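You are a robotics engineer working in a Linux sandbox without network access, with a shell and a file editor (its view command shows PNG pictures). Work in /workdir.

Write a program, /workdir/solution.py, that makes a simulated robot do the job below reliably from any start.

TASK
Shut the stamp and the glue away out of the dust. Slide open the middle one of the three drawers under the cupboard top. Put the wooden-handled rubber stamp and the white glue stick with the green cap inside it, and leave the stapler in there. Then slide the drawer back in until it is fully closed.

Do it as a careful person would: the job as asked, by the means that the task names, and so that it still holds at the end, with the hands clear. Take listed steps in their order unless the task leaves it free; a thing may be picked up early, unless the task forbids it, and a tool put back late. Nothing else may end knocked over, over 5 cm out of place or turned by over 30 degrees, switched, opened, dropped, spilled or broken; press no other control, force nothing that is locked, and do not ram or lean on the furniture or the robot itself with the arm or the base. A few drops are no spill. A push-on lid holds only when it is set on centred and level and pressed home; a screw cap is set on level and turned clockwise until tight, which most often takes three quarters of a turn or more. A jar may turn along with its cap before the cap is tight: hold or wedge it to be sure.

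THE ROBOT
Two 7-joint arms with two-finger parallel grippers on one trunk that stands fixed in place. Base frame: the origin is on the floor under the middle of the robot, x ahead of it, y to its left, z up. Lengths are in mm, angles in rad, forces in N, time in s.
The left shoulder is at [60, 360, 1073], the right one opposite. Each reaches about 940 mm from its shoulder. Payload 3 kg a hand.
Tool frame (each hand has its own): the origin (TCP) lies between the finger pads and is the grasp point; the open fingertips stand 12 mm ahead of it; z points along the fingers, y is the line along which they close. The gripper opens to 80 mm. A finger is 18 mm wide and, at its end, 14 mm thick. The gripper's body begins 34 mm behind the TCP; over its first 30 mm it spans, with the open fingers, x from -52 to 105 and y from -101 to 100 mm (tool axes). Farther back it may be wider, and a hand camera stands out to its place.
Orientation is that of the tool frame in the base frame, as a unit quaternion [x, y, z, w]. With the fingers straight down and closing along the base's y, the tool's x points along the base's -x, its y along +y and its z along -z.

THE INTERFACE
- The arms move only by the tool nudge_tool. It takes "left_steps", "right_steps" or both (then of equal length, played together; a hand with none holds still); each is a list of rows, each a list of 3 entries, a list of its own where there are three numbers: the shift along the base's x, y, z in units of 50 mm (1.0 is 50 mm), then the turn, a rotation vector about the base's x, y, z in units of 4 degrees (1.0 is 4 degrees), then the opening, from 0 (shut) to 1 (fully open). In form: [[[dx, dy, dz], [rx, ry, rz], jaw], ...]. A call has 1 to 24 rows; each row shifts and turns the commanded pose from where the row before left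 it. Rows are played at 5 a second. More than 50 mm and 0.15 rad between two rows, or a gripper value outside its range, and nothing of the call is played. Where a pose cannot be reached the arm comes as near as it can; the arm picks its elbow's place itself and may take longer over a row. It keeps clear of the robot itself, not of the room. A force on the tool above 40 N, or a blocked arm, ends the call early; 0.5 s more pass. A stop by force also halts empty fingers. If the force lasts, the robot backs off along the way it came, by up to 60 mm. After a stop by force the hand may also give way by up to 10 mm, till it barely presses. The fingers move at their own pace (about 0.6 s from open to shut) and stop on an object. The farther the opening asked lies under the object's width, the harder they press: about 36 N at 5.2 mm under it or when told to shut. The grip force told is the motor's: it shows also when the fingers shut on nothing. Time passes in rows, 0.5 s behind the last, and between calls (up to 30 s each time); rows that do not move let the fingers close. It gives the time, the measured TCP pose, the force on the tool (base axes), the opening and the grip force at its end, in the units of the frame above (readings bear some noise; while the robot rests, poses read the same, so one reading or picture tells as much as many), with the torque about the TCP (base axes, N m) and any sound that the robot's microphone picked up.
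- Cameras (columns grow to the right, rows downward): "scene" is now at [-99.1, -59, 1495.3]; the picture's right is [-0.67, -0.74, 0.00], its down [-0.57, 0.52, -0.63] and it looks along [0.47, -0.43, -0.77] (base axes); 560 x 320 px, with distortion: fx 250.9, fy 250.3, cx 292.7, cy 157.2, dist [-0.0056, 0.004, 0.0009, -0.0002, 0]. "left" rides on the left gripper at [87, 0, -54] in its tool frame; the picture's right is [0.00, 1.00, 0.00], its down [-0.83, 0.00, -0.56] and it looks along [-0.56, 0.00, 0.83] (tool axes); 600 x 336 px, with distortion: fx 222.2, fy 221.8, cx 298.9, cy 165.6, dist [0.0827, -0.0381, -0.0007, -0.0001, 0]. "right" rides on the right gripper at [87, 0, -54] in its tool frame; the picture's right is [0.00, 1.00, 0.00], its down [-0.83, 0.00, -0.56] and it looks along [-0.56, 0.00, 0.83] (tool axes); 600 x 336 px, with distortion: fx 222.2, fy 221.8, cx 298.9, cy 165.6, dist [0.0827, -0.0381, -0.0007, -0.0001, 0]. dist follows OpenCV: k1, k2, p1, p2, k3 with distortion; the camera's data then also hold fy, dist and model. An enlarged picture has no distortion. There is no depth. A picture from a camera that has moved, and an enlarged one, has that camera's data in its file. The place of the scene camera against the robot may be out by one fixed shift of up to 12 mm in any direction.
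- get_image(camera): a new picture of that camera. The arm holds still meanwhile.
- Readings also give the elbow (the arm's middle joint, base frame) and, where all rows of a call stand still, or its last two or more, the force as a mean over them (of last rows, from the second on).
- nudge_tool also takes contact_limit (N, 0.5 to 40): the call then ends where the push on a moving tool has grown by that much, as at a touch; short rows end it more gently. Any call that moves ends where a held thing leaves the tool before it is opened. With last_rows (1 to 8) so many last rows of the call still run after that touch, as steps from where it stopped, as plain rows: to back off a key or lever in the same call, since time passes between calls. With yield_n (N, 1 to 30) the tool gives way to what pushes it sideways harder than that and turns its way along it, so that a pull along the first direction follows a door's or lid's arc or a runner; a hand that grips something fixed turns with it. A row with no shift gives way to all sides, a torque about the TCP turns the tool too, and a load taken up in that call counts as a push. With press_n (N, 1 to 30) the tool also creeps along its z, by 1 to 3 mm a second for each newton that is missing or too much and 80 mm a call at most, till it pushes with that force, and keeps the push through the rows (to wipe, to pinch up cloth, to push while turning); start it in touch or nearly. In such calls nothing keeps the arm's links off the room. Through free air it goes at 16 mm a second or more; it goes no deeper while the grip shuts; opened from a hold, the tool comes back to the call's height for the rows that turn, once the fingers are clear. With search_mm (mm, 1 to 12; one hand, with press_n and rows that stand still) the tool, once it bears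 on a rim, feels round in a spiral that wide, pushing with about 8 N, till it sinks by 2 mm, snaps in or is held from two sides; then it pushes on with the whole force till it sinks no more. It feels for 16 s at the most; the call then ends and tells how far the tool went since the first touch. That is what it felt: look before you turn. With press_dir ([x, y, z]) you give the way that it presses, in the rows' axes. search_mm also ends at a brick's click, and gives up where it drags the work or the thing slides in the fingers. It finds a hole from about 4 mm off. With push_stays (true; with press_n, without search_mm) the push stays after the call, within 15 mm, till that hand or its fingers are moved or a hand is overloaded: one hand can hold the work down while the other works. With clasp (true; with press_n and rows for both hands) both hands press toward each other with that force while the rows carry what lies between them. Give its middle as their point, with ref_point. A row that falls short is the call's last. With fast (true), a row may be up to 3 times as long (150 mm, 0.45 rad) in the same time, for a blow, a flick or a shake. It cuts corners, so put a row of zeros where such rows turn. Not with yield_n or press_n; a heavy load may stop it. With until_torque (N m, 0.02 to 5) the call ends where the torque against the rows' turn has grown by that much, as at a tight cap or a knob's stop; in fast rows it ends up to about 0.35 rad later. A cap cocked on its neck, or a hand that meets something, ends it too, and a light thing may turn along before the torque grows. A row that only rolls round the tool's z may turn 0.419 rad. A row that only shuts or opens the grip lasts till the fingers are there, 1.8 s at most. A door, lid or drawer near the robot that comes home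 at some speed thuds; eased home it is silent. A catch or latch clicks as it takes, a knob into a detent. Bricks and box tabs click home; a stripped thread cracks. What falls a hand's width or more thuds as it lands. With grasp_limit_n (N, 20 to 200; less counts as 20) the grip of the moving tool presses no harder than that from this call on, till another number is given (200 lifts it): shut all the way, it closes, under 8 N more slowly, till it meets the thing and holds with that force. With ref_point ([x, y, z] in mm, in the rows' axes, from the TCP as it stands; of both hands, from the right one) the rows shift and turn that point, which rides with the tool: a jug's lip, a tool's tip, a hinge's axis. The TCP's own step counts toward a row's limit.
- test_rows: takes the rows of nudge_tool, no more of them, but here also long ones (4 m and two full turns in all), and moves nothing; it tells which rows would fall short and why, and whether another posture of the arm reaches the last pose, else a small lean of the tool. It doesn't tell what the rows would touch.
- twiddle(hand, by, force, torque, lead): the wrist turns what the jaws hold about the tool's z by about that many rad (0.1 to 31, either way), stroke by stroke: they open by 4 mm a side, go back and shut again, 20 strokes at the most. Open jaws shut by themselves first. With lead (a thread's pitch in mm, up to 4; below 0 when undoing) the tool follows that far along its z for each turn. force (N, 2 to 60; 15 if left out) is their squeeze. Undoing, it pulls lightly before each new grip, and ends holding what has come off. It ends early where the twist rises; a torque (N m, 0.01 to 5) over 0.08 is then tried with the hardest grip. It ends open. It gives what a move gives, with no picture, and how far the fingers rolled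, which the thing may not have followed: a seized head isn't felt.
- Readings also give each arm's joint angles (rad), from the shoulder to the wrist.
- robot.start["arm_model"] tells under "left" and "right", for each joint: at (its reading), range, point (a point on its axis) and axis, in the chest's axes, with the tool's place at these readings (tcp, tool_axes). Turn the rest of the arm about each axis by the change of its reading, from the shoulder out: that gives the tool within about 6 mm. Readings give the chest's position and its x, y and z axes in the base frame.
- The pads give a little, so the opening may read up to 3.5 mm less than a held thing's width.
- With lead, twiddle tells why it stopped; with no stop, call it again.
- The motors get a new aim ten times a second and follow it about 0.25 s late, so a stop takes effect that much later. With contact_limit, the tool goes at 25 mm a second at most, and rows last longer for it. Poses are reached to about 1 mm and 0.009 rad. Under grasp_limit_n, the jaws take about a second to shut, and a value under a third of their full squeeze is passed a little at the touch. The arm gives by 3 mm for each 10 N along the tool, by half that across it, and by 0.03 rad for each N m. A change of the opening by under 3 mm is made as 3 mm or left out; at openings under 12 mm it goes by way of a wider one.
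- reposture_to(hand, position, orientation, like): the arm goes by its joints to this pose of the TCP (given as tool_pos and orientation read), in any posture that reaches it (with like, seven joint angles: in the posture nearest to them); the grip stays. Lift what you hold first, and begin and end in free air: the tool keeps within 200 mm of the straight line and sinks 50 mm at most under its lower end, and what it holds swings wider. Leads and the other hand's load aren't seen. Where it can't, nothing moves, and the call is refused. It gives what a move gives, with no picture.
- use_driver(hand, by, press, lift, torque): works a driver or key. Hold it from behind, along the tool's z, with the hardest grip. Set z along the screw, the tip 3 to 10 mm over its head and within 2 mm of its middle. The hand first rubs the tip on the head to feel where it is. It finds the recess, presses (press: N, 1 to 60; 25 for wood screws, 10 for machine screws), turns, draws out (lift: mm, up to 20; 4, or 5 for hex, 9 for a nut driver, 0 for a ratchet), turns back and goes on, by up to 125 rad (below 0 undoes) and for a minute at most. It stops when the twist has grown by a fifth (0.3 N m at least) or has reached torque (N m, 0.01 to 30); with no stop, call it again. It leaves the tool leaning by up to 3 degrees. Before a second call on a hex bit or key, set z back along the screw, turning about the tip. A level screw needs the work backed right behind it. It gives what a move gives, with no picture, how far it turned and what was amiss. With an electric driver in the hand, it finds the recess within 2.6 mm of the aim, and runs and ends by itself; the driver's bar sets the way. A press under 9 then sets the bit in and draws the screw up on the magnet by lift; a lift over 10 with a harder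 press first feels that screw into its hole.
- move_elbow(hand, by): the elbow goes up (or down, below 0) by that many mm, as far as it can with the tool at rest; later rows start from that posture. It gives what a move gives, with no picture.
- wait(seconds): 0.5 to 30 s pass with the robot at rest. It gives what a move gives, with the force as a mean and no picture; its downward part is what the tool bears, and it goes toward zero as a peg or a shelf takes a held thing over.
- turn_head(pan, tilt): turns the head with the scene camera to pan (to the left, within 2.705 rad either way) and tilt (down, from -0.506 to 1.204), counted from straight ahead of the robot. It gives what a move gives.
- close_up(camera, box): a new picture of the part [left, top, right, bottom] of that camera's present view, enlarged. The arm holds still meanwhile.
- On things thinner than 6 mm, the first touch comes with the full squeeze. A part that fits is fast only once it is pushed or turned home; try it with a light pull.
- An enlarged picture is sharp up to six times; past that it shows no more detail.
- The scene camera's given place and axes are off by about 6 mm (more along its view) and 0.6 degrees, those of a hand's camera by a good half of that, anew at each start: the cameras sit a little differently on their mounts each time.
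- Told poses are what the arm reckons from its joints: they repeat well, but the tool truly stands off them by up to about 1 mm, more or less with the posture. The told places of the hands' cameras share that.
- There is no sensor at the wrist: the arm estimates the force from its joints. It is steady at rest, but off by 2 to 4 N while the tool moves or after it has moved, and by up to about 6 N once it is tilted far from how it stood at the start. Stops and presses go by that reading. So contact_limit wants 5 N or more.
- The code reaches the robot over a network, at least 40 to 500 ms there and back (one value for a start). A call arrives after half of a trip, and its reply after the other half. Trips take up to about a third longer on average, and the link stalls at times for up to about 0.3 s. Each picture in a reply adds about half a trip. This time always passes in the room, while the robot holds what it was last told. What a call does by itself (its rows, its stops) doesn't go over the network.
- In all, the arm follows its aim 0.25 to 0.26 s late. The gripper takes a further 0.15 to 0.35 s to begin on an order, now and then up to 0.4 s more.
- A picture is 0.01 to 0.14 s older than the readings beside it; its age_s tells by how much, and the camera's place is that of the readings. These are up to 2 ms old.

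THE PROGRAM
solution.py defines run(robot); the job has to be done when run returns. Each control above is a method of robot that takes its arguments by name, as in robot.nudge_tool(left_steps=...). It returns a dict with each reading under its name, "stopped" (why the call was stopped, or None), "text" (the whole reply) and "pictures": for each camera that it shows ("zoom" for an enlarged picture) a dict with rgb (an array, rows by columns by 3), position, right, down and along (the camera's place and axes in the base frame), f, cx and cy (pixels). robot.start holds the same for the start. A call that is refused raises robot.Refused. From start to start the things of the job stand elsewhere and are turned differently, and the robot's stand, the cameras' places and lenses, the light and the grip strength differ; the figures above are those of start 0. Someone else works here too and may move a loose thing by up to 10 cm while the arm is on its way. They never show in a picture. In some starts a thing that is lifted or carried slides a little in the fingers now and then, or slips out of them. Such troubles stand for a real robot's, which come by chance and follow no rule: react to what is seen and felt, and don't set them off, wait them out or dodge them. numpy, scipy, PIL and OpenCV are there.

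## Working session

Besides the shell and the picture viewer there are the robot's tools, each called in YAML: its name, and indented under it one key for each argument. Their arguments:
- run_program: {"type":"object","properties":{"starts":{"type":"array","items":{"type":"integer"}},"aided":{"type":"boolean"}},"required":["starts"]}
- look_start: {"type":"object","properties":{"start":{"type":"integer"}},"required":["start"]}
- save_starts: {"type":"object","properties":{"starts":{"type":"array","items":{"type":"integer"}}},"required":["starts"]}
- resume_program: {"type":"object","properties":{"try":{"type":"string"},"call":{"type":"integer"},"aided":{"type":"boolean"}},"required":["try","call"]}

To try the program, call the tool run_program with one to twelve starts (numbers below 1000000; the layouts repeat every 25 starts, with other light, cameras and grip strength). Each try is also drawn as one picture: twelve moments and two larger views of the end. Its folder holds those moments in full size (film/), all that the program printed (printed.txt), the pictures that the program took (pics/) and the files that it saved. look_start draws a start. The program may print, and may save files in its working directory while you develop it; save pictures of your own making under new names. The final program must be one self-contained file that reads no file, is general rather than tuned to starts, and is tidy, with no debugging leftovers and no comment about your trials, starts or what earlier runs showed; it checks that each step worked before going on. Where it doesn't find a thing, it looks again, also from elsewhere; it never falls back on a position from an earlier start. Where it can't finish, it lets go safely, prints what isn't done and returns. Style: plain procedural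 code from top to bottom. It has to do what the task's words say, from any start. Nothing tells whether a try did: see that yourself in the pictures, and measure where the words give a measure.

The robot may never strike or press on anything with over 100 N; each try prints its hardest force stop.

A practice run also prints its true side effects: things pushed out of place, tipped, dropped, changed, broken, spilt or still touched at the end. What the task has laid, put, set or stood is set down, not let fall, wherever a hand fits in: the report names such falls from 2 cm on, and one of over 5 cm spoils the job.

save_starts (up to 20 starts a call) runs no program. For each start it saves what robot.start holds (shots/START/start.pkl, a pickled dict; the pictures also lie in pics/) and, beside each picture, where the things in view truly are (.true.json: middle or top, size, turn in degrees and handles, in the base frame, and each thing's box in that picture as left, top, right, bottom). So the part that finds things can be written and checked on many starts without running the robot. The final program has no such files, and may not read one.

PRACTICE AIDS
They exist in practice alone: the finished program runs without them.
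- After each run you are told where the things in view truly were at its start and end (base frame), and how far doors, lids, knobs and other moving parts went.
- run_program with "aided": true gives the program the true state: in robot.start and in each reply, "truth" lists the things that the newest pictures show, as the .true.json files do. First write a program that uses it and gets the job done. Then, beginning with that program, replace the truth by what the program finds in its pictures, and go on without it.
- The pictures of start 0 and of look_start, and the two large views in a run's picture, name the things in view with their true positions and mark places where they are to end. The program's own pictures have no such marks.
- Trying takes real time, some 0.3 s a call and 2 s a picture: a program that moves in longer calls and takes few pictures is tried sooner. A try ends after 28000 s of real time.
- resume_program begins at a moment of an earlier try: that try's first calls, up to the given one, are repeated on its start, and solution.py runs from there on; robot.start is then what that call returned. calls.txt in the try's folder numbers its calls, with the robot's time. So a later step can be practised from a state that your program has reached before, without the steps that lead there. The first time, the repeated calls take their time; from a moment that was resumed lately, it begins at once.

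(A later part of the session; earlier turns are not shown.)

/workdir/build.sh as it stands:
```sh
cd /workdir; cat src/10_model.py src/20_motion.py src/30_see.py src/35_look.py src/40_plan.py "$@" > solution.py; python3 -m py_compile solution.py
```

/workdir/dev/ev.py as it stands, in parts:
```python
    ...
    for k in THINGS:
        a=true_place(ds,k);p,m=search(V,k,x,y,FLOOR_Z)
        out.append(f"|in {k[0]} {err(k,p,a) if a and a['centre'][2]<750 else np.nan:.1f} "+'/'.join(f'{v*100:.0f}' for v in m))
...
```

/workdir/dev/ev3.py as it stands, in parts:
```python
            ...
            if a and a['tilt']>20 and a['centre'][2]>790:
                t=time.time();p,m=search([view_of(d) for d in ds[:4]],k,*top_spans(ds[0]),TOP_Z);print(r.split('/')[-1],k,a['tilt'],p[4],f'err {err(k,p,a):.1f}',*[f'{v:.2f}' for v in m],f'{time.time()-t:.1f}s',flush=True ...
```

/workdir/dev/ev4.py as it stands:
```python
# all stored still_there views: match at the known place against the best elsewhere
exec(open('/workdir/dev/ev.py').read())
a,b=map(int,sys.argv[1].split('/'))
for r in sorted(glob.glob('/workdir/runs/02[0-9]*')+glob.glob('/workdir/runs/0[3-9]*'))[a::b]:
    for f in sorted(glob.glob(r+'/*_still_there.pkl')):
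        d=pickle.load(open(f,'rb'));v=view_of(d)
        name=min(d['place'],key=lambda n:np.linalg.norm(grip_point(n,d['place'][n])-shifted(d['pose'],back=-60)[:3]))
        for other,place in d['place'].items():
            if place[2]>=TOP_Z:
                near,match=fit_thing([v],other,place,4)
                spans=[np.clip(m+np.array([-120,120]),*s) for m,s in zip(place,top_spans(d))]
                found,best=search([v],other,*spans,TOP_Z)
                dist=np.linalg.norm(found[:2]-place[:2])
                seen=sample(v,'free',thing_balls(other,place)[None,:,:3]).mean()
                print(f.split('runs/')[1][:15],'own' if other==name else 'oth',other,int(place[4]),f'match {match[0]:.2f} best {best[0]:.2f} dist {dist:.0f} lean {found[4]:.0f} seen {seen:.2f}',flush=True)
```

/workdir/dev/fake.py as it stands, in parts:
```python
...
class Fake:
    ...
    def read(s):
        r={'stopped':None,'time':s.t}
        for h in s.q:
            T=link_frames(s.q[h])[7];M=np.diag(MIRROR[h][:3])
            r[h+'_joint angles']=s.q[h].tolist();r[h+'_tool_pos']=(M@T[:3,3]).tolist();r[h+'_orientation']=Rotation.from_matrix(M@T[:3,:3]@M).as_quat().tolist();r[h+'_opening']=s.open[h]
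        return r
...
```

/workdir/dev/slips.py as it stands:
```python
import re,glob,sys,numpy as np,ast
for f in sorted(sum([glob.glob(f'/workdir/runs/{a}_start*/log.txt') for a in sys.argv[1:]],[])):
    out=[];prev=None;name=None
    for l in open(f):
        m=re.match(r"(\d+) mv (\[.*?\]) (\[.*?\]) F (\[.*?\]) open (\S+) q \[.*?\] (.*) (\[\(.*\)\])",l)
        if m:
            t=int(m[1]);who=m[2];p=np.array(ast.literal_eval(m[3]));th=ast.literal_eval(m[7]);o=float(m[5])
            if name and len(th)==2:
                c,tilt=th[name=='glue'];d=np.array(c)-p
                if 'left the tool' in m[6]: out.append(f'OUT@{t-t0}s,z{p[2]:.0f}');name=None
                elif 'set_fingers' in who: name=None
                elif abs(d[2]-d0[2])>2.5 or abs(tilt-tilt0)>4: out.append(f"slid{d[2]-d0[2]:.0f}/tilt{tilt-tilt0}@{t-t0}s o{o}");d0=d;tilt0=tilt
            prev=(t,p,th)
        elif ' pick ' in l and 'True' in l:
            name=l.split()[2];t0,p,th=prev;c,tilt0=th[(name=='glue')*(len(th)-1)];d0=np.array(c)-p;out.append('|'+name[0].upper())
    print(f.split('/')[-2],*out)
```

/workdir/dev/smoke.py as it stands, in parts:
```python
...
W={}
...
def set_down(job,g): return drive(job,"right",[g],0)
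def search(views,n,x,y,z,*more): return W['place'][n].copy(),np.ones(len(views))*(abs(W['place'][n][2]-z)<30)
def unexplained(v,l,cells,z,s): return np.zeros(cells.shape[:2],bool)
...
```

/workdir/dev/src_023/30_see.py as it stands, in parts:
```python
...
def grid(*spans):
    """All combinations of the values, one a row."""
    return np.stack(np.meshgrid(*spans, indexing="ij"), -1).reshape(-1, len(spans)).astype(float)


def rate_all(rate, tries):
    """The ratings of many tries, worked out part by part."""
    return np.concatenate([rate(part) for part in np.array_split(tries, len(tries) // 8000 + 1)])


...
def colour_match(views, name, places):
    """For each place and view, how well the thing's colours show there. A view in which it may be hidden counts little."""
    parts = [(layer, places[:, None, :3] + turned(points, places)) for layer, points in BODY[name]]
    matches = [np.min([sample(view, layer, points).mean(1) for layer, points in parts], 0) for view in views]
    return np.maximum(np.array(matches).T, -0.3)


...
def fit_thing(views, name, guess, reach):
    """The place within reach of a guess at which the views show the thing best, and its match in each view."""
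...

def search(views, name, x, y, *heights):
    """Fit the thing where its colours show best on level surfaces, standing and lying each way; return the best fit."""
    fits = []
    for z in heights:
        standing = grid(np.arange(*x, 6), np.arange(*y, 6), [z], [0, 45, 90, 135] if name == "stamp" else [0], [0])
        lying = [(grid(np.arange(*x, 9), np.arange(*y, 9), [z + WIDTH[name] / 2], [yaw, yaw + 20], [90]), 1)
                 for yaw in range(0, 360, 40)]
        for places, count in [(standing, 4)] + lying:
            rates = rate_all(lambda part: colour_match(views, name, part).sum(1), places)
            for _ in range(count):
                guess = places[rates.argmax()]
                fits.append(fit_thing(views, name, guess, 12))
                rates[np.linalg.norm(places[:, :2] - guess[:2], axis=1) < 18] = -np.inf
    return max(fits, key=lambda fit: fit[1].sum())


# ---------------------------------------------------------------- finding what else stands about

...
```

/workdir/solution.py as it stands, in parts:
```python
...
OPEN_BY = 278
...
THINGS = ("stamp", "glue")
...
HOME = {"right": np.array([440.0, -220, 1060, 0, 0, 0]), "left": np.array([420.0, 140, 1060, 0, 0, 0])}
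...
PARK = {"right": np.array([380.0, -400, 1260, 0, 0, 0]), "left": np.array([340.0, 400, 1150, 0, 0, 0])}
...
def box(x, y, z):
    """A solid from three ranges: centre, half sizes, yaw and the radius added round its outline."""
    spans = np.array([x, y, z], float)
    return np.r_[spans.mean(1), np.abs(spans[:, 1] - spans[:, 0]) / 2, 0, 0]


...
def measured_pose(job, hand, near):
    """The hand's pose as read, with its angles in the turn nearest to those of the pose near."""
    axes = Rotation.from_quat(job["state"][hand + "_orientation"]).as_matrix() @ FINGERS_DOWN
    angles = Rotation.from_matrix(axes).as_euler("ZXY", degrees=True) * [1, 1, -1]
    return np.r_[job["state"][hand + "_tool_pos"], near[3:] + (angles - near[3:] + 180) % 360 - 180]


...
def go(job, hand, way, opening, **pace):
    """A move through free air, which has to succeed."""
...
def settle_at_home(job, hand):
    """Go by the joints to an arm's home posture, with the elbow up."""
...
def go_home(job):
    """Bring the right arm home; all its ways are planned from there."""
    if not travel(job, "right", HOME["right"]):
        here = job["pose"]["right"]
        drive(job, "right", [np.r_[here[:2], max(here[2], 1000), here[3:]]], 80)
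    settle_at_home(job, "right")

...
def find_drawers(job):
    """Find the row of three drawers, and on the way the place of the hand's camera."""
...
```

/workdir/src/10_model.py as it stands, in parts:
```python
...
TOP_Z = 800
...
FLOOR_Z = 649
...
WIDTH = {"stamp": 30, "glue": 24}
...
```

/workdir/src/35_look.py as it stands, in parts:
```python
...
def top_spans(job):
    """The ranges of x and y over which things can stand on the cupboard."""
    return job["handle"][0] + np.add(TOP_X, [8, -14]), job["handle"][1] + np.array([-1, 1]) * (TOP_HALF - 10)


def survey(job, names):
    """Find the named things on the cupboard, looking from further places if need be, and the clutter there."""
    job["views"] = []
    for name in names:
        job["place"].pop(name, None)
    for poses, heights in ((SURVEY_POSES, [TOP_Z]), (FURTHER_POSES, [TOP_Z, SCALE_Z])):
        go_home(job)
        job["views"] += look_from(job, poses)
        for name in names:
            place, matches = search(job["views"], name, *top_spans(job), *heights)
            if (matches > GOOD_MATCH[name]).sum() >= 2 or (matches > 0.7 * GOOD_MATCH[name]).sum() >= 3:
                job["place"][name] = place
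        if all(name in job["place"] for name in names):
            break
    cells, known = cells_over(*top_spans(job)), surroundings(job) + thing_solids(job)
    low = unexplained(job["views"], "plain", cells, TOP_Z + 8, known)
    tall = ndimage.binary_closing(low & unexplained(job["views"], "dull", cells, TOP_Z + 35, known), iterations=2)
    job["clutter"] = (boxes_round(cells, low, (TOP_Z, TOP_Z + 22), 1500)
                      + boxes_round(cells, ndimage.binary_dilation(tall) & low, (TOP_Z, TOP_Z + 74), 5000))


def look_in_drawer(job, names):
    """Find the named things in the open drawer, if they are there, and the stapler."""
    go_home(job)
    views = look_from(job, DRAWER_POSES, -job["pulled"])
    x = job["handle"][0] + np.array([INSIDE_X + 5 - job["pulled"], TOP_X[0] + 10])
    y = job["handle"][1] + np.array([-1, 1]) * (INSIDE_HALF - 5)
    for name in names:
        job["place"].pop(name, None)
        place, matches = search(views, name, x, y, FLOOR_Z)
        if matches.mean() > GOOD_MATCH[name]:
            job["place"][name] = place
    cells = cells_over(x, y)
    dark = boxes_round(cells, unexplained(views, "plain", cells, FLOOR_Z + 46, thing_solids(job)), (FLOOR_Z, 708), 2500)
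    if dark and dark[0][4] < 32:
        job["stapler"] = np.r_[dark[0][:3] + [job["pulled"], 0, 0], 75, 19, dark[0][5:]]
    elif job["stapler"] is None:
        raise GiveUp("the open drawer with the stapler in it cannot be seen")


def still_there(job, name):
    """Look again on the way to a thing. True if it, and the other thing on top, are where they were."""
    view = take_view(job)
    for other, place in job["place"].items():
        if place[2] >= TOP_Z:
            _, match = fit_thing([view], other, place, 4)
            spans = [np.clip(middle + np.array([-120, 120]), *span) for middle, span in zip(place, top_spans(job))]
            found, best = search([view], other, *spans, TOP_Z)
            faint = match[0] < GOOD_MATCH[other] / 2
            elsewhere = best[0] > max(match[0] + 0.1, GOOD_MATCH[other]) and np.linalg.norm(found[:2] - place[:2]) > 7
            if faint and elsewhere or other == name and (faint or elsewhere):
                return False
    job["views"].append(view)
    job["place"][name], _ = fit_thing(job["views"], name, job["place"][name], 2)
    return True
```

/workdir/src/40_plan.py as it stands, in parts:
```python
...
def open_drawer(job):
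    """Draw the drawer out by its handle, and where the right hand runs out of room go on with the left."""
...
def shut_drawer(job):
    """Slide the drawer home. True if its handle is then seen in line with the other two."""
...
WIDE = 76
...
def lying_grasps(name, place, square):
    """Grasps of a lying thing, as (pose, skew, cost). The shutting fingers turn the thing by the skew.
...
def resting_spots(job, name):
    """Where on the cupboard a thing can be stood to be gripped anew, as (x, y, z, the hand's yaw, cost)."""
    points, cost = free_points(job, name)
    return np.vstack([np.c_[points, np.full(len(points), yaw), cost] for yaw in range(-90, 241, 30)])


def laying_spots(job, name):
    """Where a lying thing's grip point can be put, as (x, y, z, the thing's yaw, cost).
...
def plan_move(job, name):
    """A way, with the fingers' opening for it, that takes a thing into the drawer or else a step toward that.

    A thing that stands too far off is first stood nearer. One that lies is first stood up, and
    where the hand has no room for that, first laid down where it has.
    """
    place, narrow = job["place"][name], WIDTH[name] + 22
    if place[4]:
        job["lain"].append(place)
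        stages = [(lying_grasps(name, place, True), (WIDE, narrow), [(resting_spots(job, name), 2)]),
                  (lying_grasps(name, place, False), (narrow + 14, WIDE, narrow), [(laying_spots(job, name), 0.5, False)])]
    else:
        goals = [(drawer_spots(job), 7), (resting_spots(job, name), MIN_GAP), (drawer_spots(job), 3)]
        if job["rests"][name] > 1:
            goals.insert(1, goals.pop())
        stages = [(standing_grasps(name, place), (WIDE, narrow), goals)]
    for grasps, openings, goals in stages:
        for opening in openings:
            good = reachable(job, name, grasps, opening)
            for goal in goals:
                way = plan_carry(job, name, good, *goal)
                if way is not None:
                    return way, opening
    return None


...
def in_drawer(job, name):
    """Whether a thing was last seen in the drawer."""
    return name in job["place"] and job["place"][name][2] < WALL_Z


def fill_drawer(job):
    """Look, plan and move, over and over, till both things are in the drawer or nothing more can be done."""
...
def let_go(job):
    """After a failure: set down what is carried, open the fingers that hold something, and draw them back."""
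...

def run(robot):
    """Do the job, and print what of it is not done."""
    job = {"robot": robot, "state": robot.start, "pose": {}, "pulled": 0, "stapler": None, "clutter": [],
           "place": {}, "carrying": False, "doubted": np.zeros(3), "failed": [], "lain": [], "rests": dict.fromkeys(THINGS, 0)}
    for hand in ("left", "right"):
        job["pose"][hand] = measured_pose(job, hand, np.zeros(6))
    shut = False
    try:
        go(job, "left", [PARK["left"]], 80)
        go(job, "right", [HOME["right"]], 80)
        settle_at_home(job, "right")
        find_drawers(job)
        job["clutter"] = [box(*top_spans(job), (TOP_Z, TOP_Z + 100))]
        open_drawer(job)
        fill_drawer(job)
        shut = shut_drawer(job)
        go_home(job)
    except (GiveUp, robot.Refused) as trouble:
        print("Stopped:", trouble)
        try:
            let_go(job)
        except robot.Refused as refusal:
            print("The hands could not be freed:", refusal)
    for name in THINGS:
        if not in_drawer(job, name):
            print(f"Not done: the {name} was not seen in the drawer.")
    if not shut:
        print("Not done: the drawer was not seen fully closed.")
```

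```bash
cd /workdir && cat > dev/edit.py <<'E'
def sub(f,a,b,n=1):
    s=open(f).read(); assert s.count(a)>=1,(f,a)
    if n: assert s.count(a)==n,(f,a,s.count(a))
    open(f,'w').write(s.replace(a,b))
E
python3 - <<'E'
exec(open('dev/edit.py').read())
s=open('src/30_see.py').read()
i=s.index('def search(');j=s.index('# ---------------------------------------------------------------- finding what else')
new='''def rough_places(name, x, y, z, lean):
    """Grids of places on a level surface: one for a standing thing, one for each way that a lying thing may point."""
    if not lean:
        return [grid(np.arange(*x, 6), np.arange(*y, 6), [z], [0, 45, 90, 135] if name == "stamp" else [0], [0])]
    return [grid(np.arange(*x, 9), np.arange(*y, 9), [z + WIDTH[name] / 2], [yaw, yaw + 20], [lean])
            for yaw in range(0, 360, 40)]


def search(views, name, x, y, heights, leans=(0, 90)):
    """Fit the thing where its colours show best on level surfaces at the heights, and return the best fit."""
    fits = []
    for z, lean in grid(heights, leans):
        for places in rough_places(name, x, y, z, lean):
            rates = rate_all(lambda part: colour_match(views, name, part).sum(1), places)
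            for _ in range(1 if lean else 4):
                guess = places[rates.argmax()]
                fits.append(fit_thing(views, name, guess, 12))
                rates[np.linalg.norm(places[:, :2] - guess[:2], axis=1) < 18] = -np.inf
    return max(fits, key=lambda fit: fit[1].sum())


'''
open('src/30_see.py','w').write(s[:i]+new+s[j:])
sub('src/35_look.py','*top_spans(job), *heights)','*top_spans(job), heights)')
sub('src/35_look.py','x, y, FLOOR_Z)','x, y, [FLOOR_Z])')
sub('src/35_look.py','*spans, TOP_Z)','*spans, [TOP_Z], place[4:])')
sub('dev/smoke.py',"abs(W['place'][n][2]-z)<30","abs(W['place'][n][2]-z[0])<30")
sub('dev/ev.py',"*top_spans(ds[0]),TOP_Z)","*top_spans(ds[0]),[TOP_Z])")
sub('dev/ev.py',"x,y,FLOOR_Z)","x,y,[FLOOR_Z])")
sub('dev/ev3.py',"*top_spans(ds[0]),TOP_Z)","*top_spans(ds[0]),[TOP_Z])")
sub('dev/ev4.py',"*spans,TOP_Z)","*spans,[TOP_Z],place[4:])")
E
sh build.sh; awk 'length>120{print FILENAME": "FNR": "length}' src/*.py; for i in 0 1; do OMP_NUM_THREADS=1 python3 dev/ev4.py $i/2 > dev/ev4_$i.txt & done; wait; rm dev/ev4_[23].txt; cat dev/ev4_?.txt | wc -l; cat dev/ev4_?.txt | awk '($10>7 && $8>$6+0.1 && $8>0.42) || ($2=="own" && $6<0.3)'
```

```text
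src/30_see.py: 178: 123
src/40_plan.py: 317: 123
src/40_plan.py: 457: 127
287
021_start11/018 own stamp 0 match 0.24 best 0.28 dist 6 lean 0 seen 1.00
022_start55/010 own stamp 0 match 0.10 best 0.76 dist 25 lean 0 seen 1.00
022_start55/023 own glue 0 match 0.14 best 1.05 dist 23 lean 0 seen 1.00
022_start59/010 own stamp 0 match 0.13 best 0.88 dist 56 lean 0 seen 1.00
022_start59/023 own glue 0 match 0.48 best 0.99 dist 11 lean 0 seen 1.00
023_start57/010 own stamp 0 match 0.23 best 0.25 dist 11 lean 0 seen 1.00
027_start100/01 own stamp 0 match 0.29 best 0.34 dist 7 lean 0 seen 1.00
027_start65/017 own stamp 0 match 0.29 best 0.05 dist 138 lean 0 seen 1.00
022_start57/010 own stamp 0 match 0.13 best 0.65 dist 27 lean 0 seen 1.00
022_start57/015 own stamp 0 match 0.28 best 0.05 dist 117 lean 0 seen 1.00
022_start63/010 own glue 0 match 0.08 best 1.03 dist 23 lean 0 seen 1.00
022_start63/023 own stamp 0 match 0.00 best 0.49 dist 91 lean 0 seen 1.00
```

```bash
cd /workdir && python3 dev/slips.py '0*' | grep -E "OUT|slid"; ls runs | sed 's/_start.*//' | sort -u | tr '\n' ' '
```

```text
016_start27 |G OUT@2s,z966 |S slid-3/tilt0@3s o30.0 |S
016_start42 |G |S OUT@2s,z943
016_start44 |G OUT@3s,z981 |S |G |G |G slid-22/tilt-55@8s o23.8 slid-3/tilt-34@12s o23.8 |G
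017_start27 |G |S OUT@3s,z961
017_start44 |G OUT@1s,z935 |G slid-32/tilt1@2s o23.1 OUT@7s,z906 |S OUT@5s,z964 |S OUT@2s,z922
020_start27 |G |S OUT@2s,z964
020_start44 |G OUT@2s,z976 |G |S
021_start54 |S |G slid-27/tilt0@1s o23.9 slid-6/tilt0@5s o23.8
021_start59 |S |G OUT@4s,z982 |G slid24/tilt52@7s o24.0 slid11/tilt37@11s o23.7
021_start62 |G |S slid4/tilt0@7s o23.3 |S
022_start59 |S |G slid-39/tilt1@2s o23.4 OUT@16s,z981
027_start56 |G OUT@2s,z918 |G |S OUT@2s,z903 |S slid-19/tilt-87@7s o30.0 |S
027_start77 |G |S slid-12/tilt1@1s o30.0 |S
027_start78 |G OUT@1s,z946 |G |S
002 003 004 005 006 007 008 009 010 011 012 013 014 015 016 017 018 019 020 021 022 023 027 
```

```bash
cd /workdir && grep -H "Stopped\|Not done\|Traceback" runs/0{1[5-9],2}*/printed.txt | cut -c1-220; grep -c NOWAY runs/02*/log.txt | grep -v ":0"; grep -h NOWAY runs/02*/log.txt | cut -c1-140 | head -20; python3 -c "import scipy,numpy,cv2,sys;print(scipy.__version__,numpy.__version__,cv2.__version__,sys.version)"
```

```text
runs/016_start27/printed.txt:Not done: the glue was not seen in the drawer.
runs/016_start42/printed.txt:Not done: the stamp was not seen in the drawer.
runs/017_start27/printed.txt:Not done: the stamp was not seen in the drawer.
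runs/017_start44/printed.txt:Not done: the stamp was not seen in the drawer.
runs/020_start11/printed.txt:Not done: the stamp was not seen in the drawer.
runs/020_start27/printed.txt:Not done: the stamp was not seen in the drawer.
runs/021_start59/printed.txt:Not done: the glue was not seen in the drawer.
runs/022_start57/printed.txt:Not done: the glue was not seen in the drawer.
runs/023_start56/printed.txt:Stopped: the left hand cannot reach the drawer's front
runs/023_start56/printed.txt:Not done: the stamp was not seen in the drawer.
runs/023_start56/printed.txt:Not done: the glue was not seen in the drawer.
runs/023_start56/printed.txt:Not done: the drawer was not seen fully closed.
runs/020_start15/log.txt:2
runs/027_start65/log.txt:2
71 NOWAY right [ 848.  -205.1 1010.     0.     0.    20. ] [ 798.   -95.1 1040.   -70.     0.    -2. ]
141 NOWAY right [ 848.  -205.1 1010.     0.     0.    20. ] [ 798.   -95.1 1040.   -70.     0.    -2. ]
68 NOWAY right [ 847.9 -203.9 1010.     0.     0.    20. ] [ 797.9  -93.9 1040.   -70.     0.    -2. ]
134 NOWAY right [ 847.9 -203.9 1010.     0.     0.    20. ] [ 797.9  -93.9 1040.   -70.     0.    -2. ]
1.16.1 2.3.5 4.12.0 3.13.15 (main, Aug  5 2026, 12:25:43) [GCC 15.3.0]
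```

```bash
cd /workdir && python3 - <<'E'
exec(open('dev/edit.py').read())
sub('src/30_see.py','''    """For each place and view, how well the thing's colours show there. A view in which it may be hidden counts little."""''',
 '''    """For each place and view, how well the thing's colours show there. A view that hides it counts little."""''')
sub('src/40_plan.py','''        stages = [(lying_grasps(name, place, True), (WIDE, narrow), [(resting_spots(job, name), 2)]),
                  (lying_grasps(name, place, False), (narrow + 14, WIDE, narrow), [(laying_spots(job, name), 0.5, False)])]
''','''        stand_up, lay_down = (resting_spots(job, name), 2), (laying_spots(job, name), 0.5, False)
        stages = [(lying_grasps(name, place, True), (WIDE, narrow), [stand_up]),
                  (lying_grasps(name, place, False), (narrow + 14, WIDE, narrow), [lay_down])]
''')
s=open('src/40_plan.py').read()
i=s.index('def run(robot):')
s=s[:i]+'''def run(robot):
    """Do the job, and print what of it is not done."""
    job = {
        "robot": robot,
        "state": robot.start,                # the newest readings
        "pose": {},                          # each hand's commanded pose
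        "handle": None,                      # x and y of the middle handle with the drawer shut
        "pulled": 0,                         # how far the drawer is out
        "handover": OPEN_BY,                 # how far out the right hand can slide it
        "camera_error": np.zeros(3),         # the right hand's camera against its told place
        "views": [],                         # the newest views of the cupboard's top
        "place": {},                         # where the stamp and the glue were last seen
        "stapler": None,                     # as a solid, with the drawer shut
        "clutter": [],                       # what else stands on the cupboard, as solids
        "carrying": False,
        "doubted": np.zeros(3),              # the place at which the last pick was broken off
        "failed": [],                        # grasps that did not hold
        "lain": [],                          # places at which a thing was found lying
        "rests": dict.fromkeys(THINGS, 0)}   # how often each thing was stood down on its way
    for hand in ("left", "right"):
        job["pose"][hand] = measured_pose(job, hand, np.zeros(6))
    shut = False
    try:
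        go(job, "left", [PARK["left"]], 80)
        go(job, "right", [HOME["right"]], 80)
        settle_at_home(job, "right")
        find_drawers(job)
        job["clutter"] = [box(*top_spans(job), (TOP_Z, TOP_Z + 100))]
        open_drawer(job)
        fill_drawer(job)
        shut = shut_drawer(job)
        go_home(job)
    except (GiveUp, robot.Refused) as trouble:
        print("Stopped:", trouble)
        try:
            let_go(job)
        except robot.Refused as refusal:
            print("The hands could not be freed:", refusal)
    for name in THINGS:
        if not in_drawer(job, name):
            print(f"Not done: the {name} was not seen in the drawer.")
    if not shut:
        print("Not done: the drawer was not seen fully closed.")
'''
open('src/40_plan.py','w').write(s)
E
sh build.sh; cat > dev/unused.py <<'E'
import ast,collections
src=open('/workdir/solution.py').read();t=ast.parse(src)
loads=collections.Counter(n.id for n in ast.walk(t) if isinstance(n,ast.Name) and isinstance(n.ctx,ast.Load))
for n in t.body:
    names=[n.name] if isinstance(n,(ast.FunctionDef,ast.ClassDef)) else [x.id for a in getattr(n,'targets',[]) for x in ast.walk(a) if isinstance(x,ast.Name)]
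    for k in names:
        if not loads[k]: print('unused top',k)
    if isinstance(n,ast.FunctionDef):
        L={x.id for x in ast.walk(n) if isinstance(x,ast.Name) and isinstance(x.ctx,ast.Load)}
        S={x.id for x in ast.walk(n) if isinstance(x,ast.Name) and isinstance(x.ctx,ast.Store)}|{a.arg for a in ast.walk(n) if isinstance(a,ast.arg)}
        if S-L-{'_'}: print(n.name,S-L-{'_'})
E
python3 dev/unused.py; awk 'length>120{print FILENAME": "FNR": "length}' solution.py; wc solution.py; grep -n "^# ----" -B3 solution.py | grep -v '^--$' | head -60 | cut -c1-60
(OMP_NUM_THREADS=1 python3 dev/smoke.py lie=glue seed=11 $(seq 0 19) > dev/s1.txt 2>&1 &  OMP_NUM_THREADS=1 python3 dev/smoke.py lie=stamp seed=12 $(seq 0 19) > dev/s2.txt 2>&1; wait); cut -c1-150 dev/s1.txt dev/s2.txt
```

```text
unused top run
 1264  8244 62523 solution.py
68-    """The job cannot be carried on."""
69-
70-
71:# -------------------------------------------------------
283-    return np.where(np.logical_and.accumulate(reached, 1
284-
285-
286:# ------------------------------------------------------
384-        drive(job, "right", [np.r_[here[:2], max(here[2]
385-    settle_at_home(job, "right")
386-
387:# ------------------------------------------------------
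499-    return best_of(rate, grid(*[np.arange(-10.5, 10.6, 0
500-
501-
502:# ------------------------------------------------------
531-    return spots[best] if matches[:, best].min() > 0.3 e
532-
533-
534:# ------------------------------------------------------
620-    return max(fits, key=lambda fit: fit[1].sum())
621-
622-
623:# ------------------------------------------------------
650-    return solids
651-
652-
653:# ------------------------------------------------------
767-    return True
768-
769-
770:# ------------------------------------------------------
868-    return False
869-
870-
871:# ------------------------------------------------------
1098-    return None
1099-
1100-
1101:# -----------------------------------------------------
0 [242. -60.  46.] s>in/0 g>top/0 g>in/0 sim 200 cpu 9
1 [319.  -6. 217.] s>in/0 g>top/0 g>in/0 sim 200 cpu 9
2 [302.   8.  53.] s>top/0 s>in/0 g>top/90 g>top/0 g>in/0 sim 258 cpu 14
3 [207. -25.  25.] s>in/0 g>top/90 g>top/90 g>top/90 g>top/0 g>in/0 sim 298 cpu 17
4 [246. 172. 341.] s>in/0 g>top/0 g>in/0 sim 194 cpu 11
5 [ 325. -100.  133.] s>in/0 g>top/90 g>top/0 g>in/0 sim 225 cpu 13
6 [101. 181.  50.] s>in/0 g>top/90 g>top/0 g>in/0 sim 227 cpu 14
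7 [315.  37. 353.] s>in/0 g>top/90 g>top/0 g>in/0 sim 229 cpu 12
8 [309.   1. 199.] s>in/0 g>top/90 g>top/0 g>in/0 sim 237 cpu 16
9 [296. 111. 127.] s>in/0 g>top/90 g>top/0 g>in/0 sim 220 cpu 16
10 [346.  30.  85.] s>in/0 g>top/90 g>top/90 g>top/0 g>in/0 sim 260 cpu 16
11 [248. -87. 312.] s>in/0 g>top/90 g>top/0 g>in/0 sim 228 cpu 13
12 [190.  33.  30.] s>in/0 g>top/90 g>top/0 g>in/0 sim 227 cpu 11
13 [149. 102. 155.] s>in/0 g>top/0 g>in/0 sim 193 cpu 11
14 [ 335. -122.  242.] s>in/0 g>top/0 g>in/0 sim 205 cpu 10
15 [ 89.  92. 124.] x s>in/0 x g>top/90 x g>top/0 x g>in/0 sim 180 cpu 10
16 [ 76. 107. 122.] s>in/0 g>top/0 g>in/0 sim 212 cpu 8
17 [ 193. -125.   58.] s>top/0 s>in/0 g>top/90 g>top/0 g>in/0 sim 271 cpu 16
18 [192. -33. 165.] s>in/0 g>top/90 g>top/0 g>in/0 sim 238 cpu 12
19 [216.  44. 111.] s>in/0 g>top/90 g>top/0 g>in/0 sim 235 cpu 13
0 [352.  45.  90.] g>in/0 s>top/90 s>top/0 s>in/0 sim 232 cpu 13
1 [198. -91.  68.] g>in/0 s>top/0 s>in/0 sim 204 cpu 10
Not done: the stamp was not seen in the drawer.
2 [351. 137. 126.] g>in/0 sim 147 cpu 6
3 [282. -48. 323.] g>in/0 s>top/90 s>top/0 s>in/0 sim 244 cpu 11
4 [174. 149.   1.] g>in/0 s>top/0 s>in/0 sim 194 cpu 10
5 [220. -75.  38.] g>in/0 s>top/90 s>top/0 s>in/0 sim 224 cpu 12
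6 [202. -47. 150.] g>in/0 s>top/90 s>top/0 s>in/0 sim 221 cpu 14
7 [244.  17. 169.] g>in/0 s>top/90 s>top/0 s>in/0 sim 244 cpu 12
8 [208.  52.  93.] g>in/0 s>top/0 s>in/0 sim 208 cpu 9
9 [ 56. 168.  61.] g>in/0 s>top/0 s>in/0 sim 200 cpu 10
10 [282. -26. 329.] g>in/0 s>top/0 s>in/0 sim 201 cpu 8
11 [277.  28. 216.] g>in/0 s>top/0 s>in/0 sim 198 cpu 11
12 [407.  44. 193.] g>in/0 s>top/90 s>top/0 s>in/0 sim 218 cpu 12
13 [224.  73. 326.] g>in/0 s>top/90 s>top/0 s>in/0 sim 217 cpu 12
14 [283. -16.  80.] g>in/0 s>top/90 s>top/0 s>in/0 sim 223 cpu 12
15 [223. -11. 340.] x g>in/0 x s>top/90 x s>top/0 x s>in/0 sim 180 cpu 9
16 [205. 122. 288.] g>in/0 s>top/90 s>top/0 s>in/0 sim 229 cpu 12
17 [339. 170. 342.] g>in/0 s>top/90 s>top/0 s>in/0 sim 232 cpu 11
18 [286.  86. 323.] g>in/0 s>top/0 s>in/0 sim 202 cpu 8
19 [268. -16. 162.] g>in/0 s>top/90 s>top/0 s>in/0 sim 238 cpu 14
```

```bash
cd /workdir && sed -i '1i\\' src/30_see.py && head -4 src/30_see.py && sh build.sh && sed -n 383,390p solution.py && sh build.sh dev/hooks.py && cp -r src dev/src_028
```

```text
# ---------------------------------------------------------------- pictures

        here = job["pose"]["right"]
        drive(job, "right", [np.r_[here[:2], max(here[2], 1000), here[3:]]], 80)
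    settle_at_home(job, "right")


# ---------------------------------------------------------------- pictures

FINGER_OUTLINE = np.array([(160, 220), (228, 220), (228, 285), (165, 336), (0, 336), (0, 315), (70, 295)])
```

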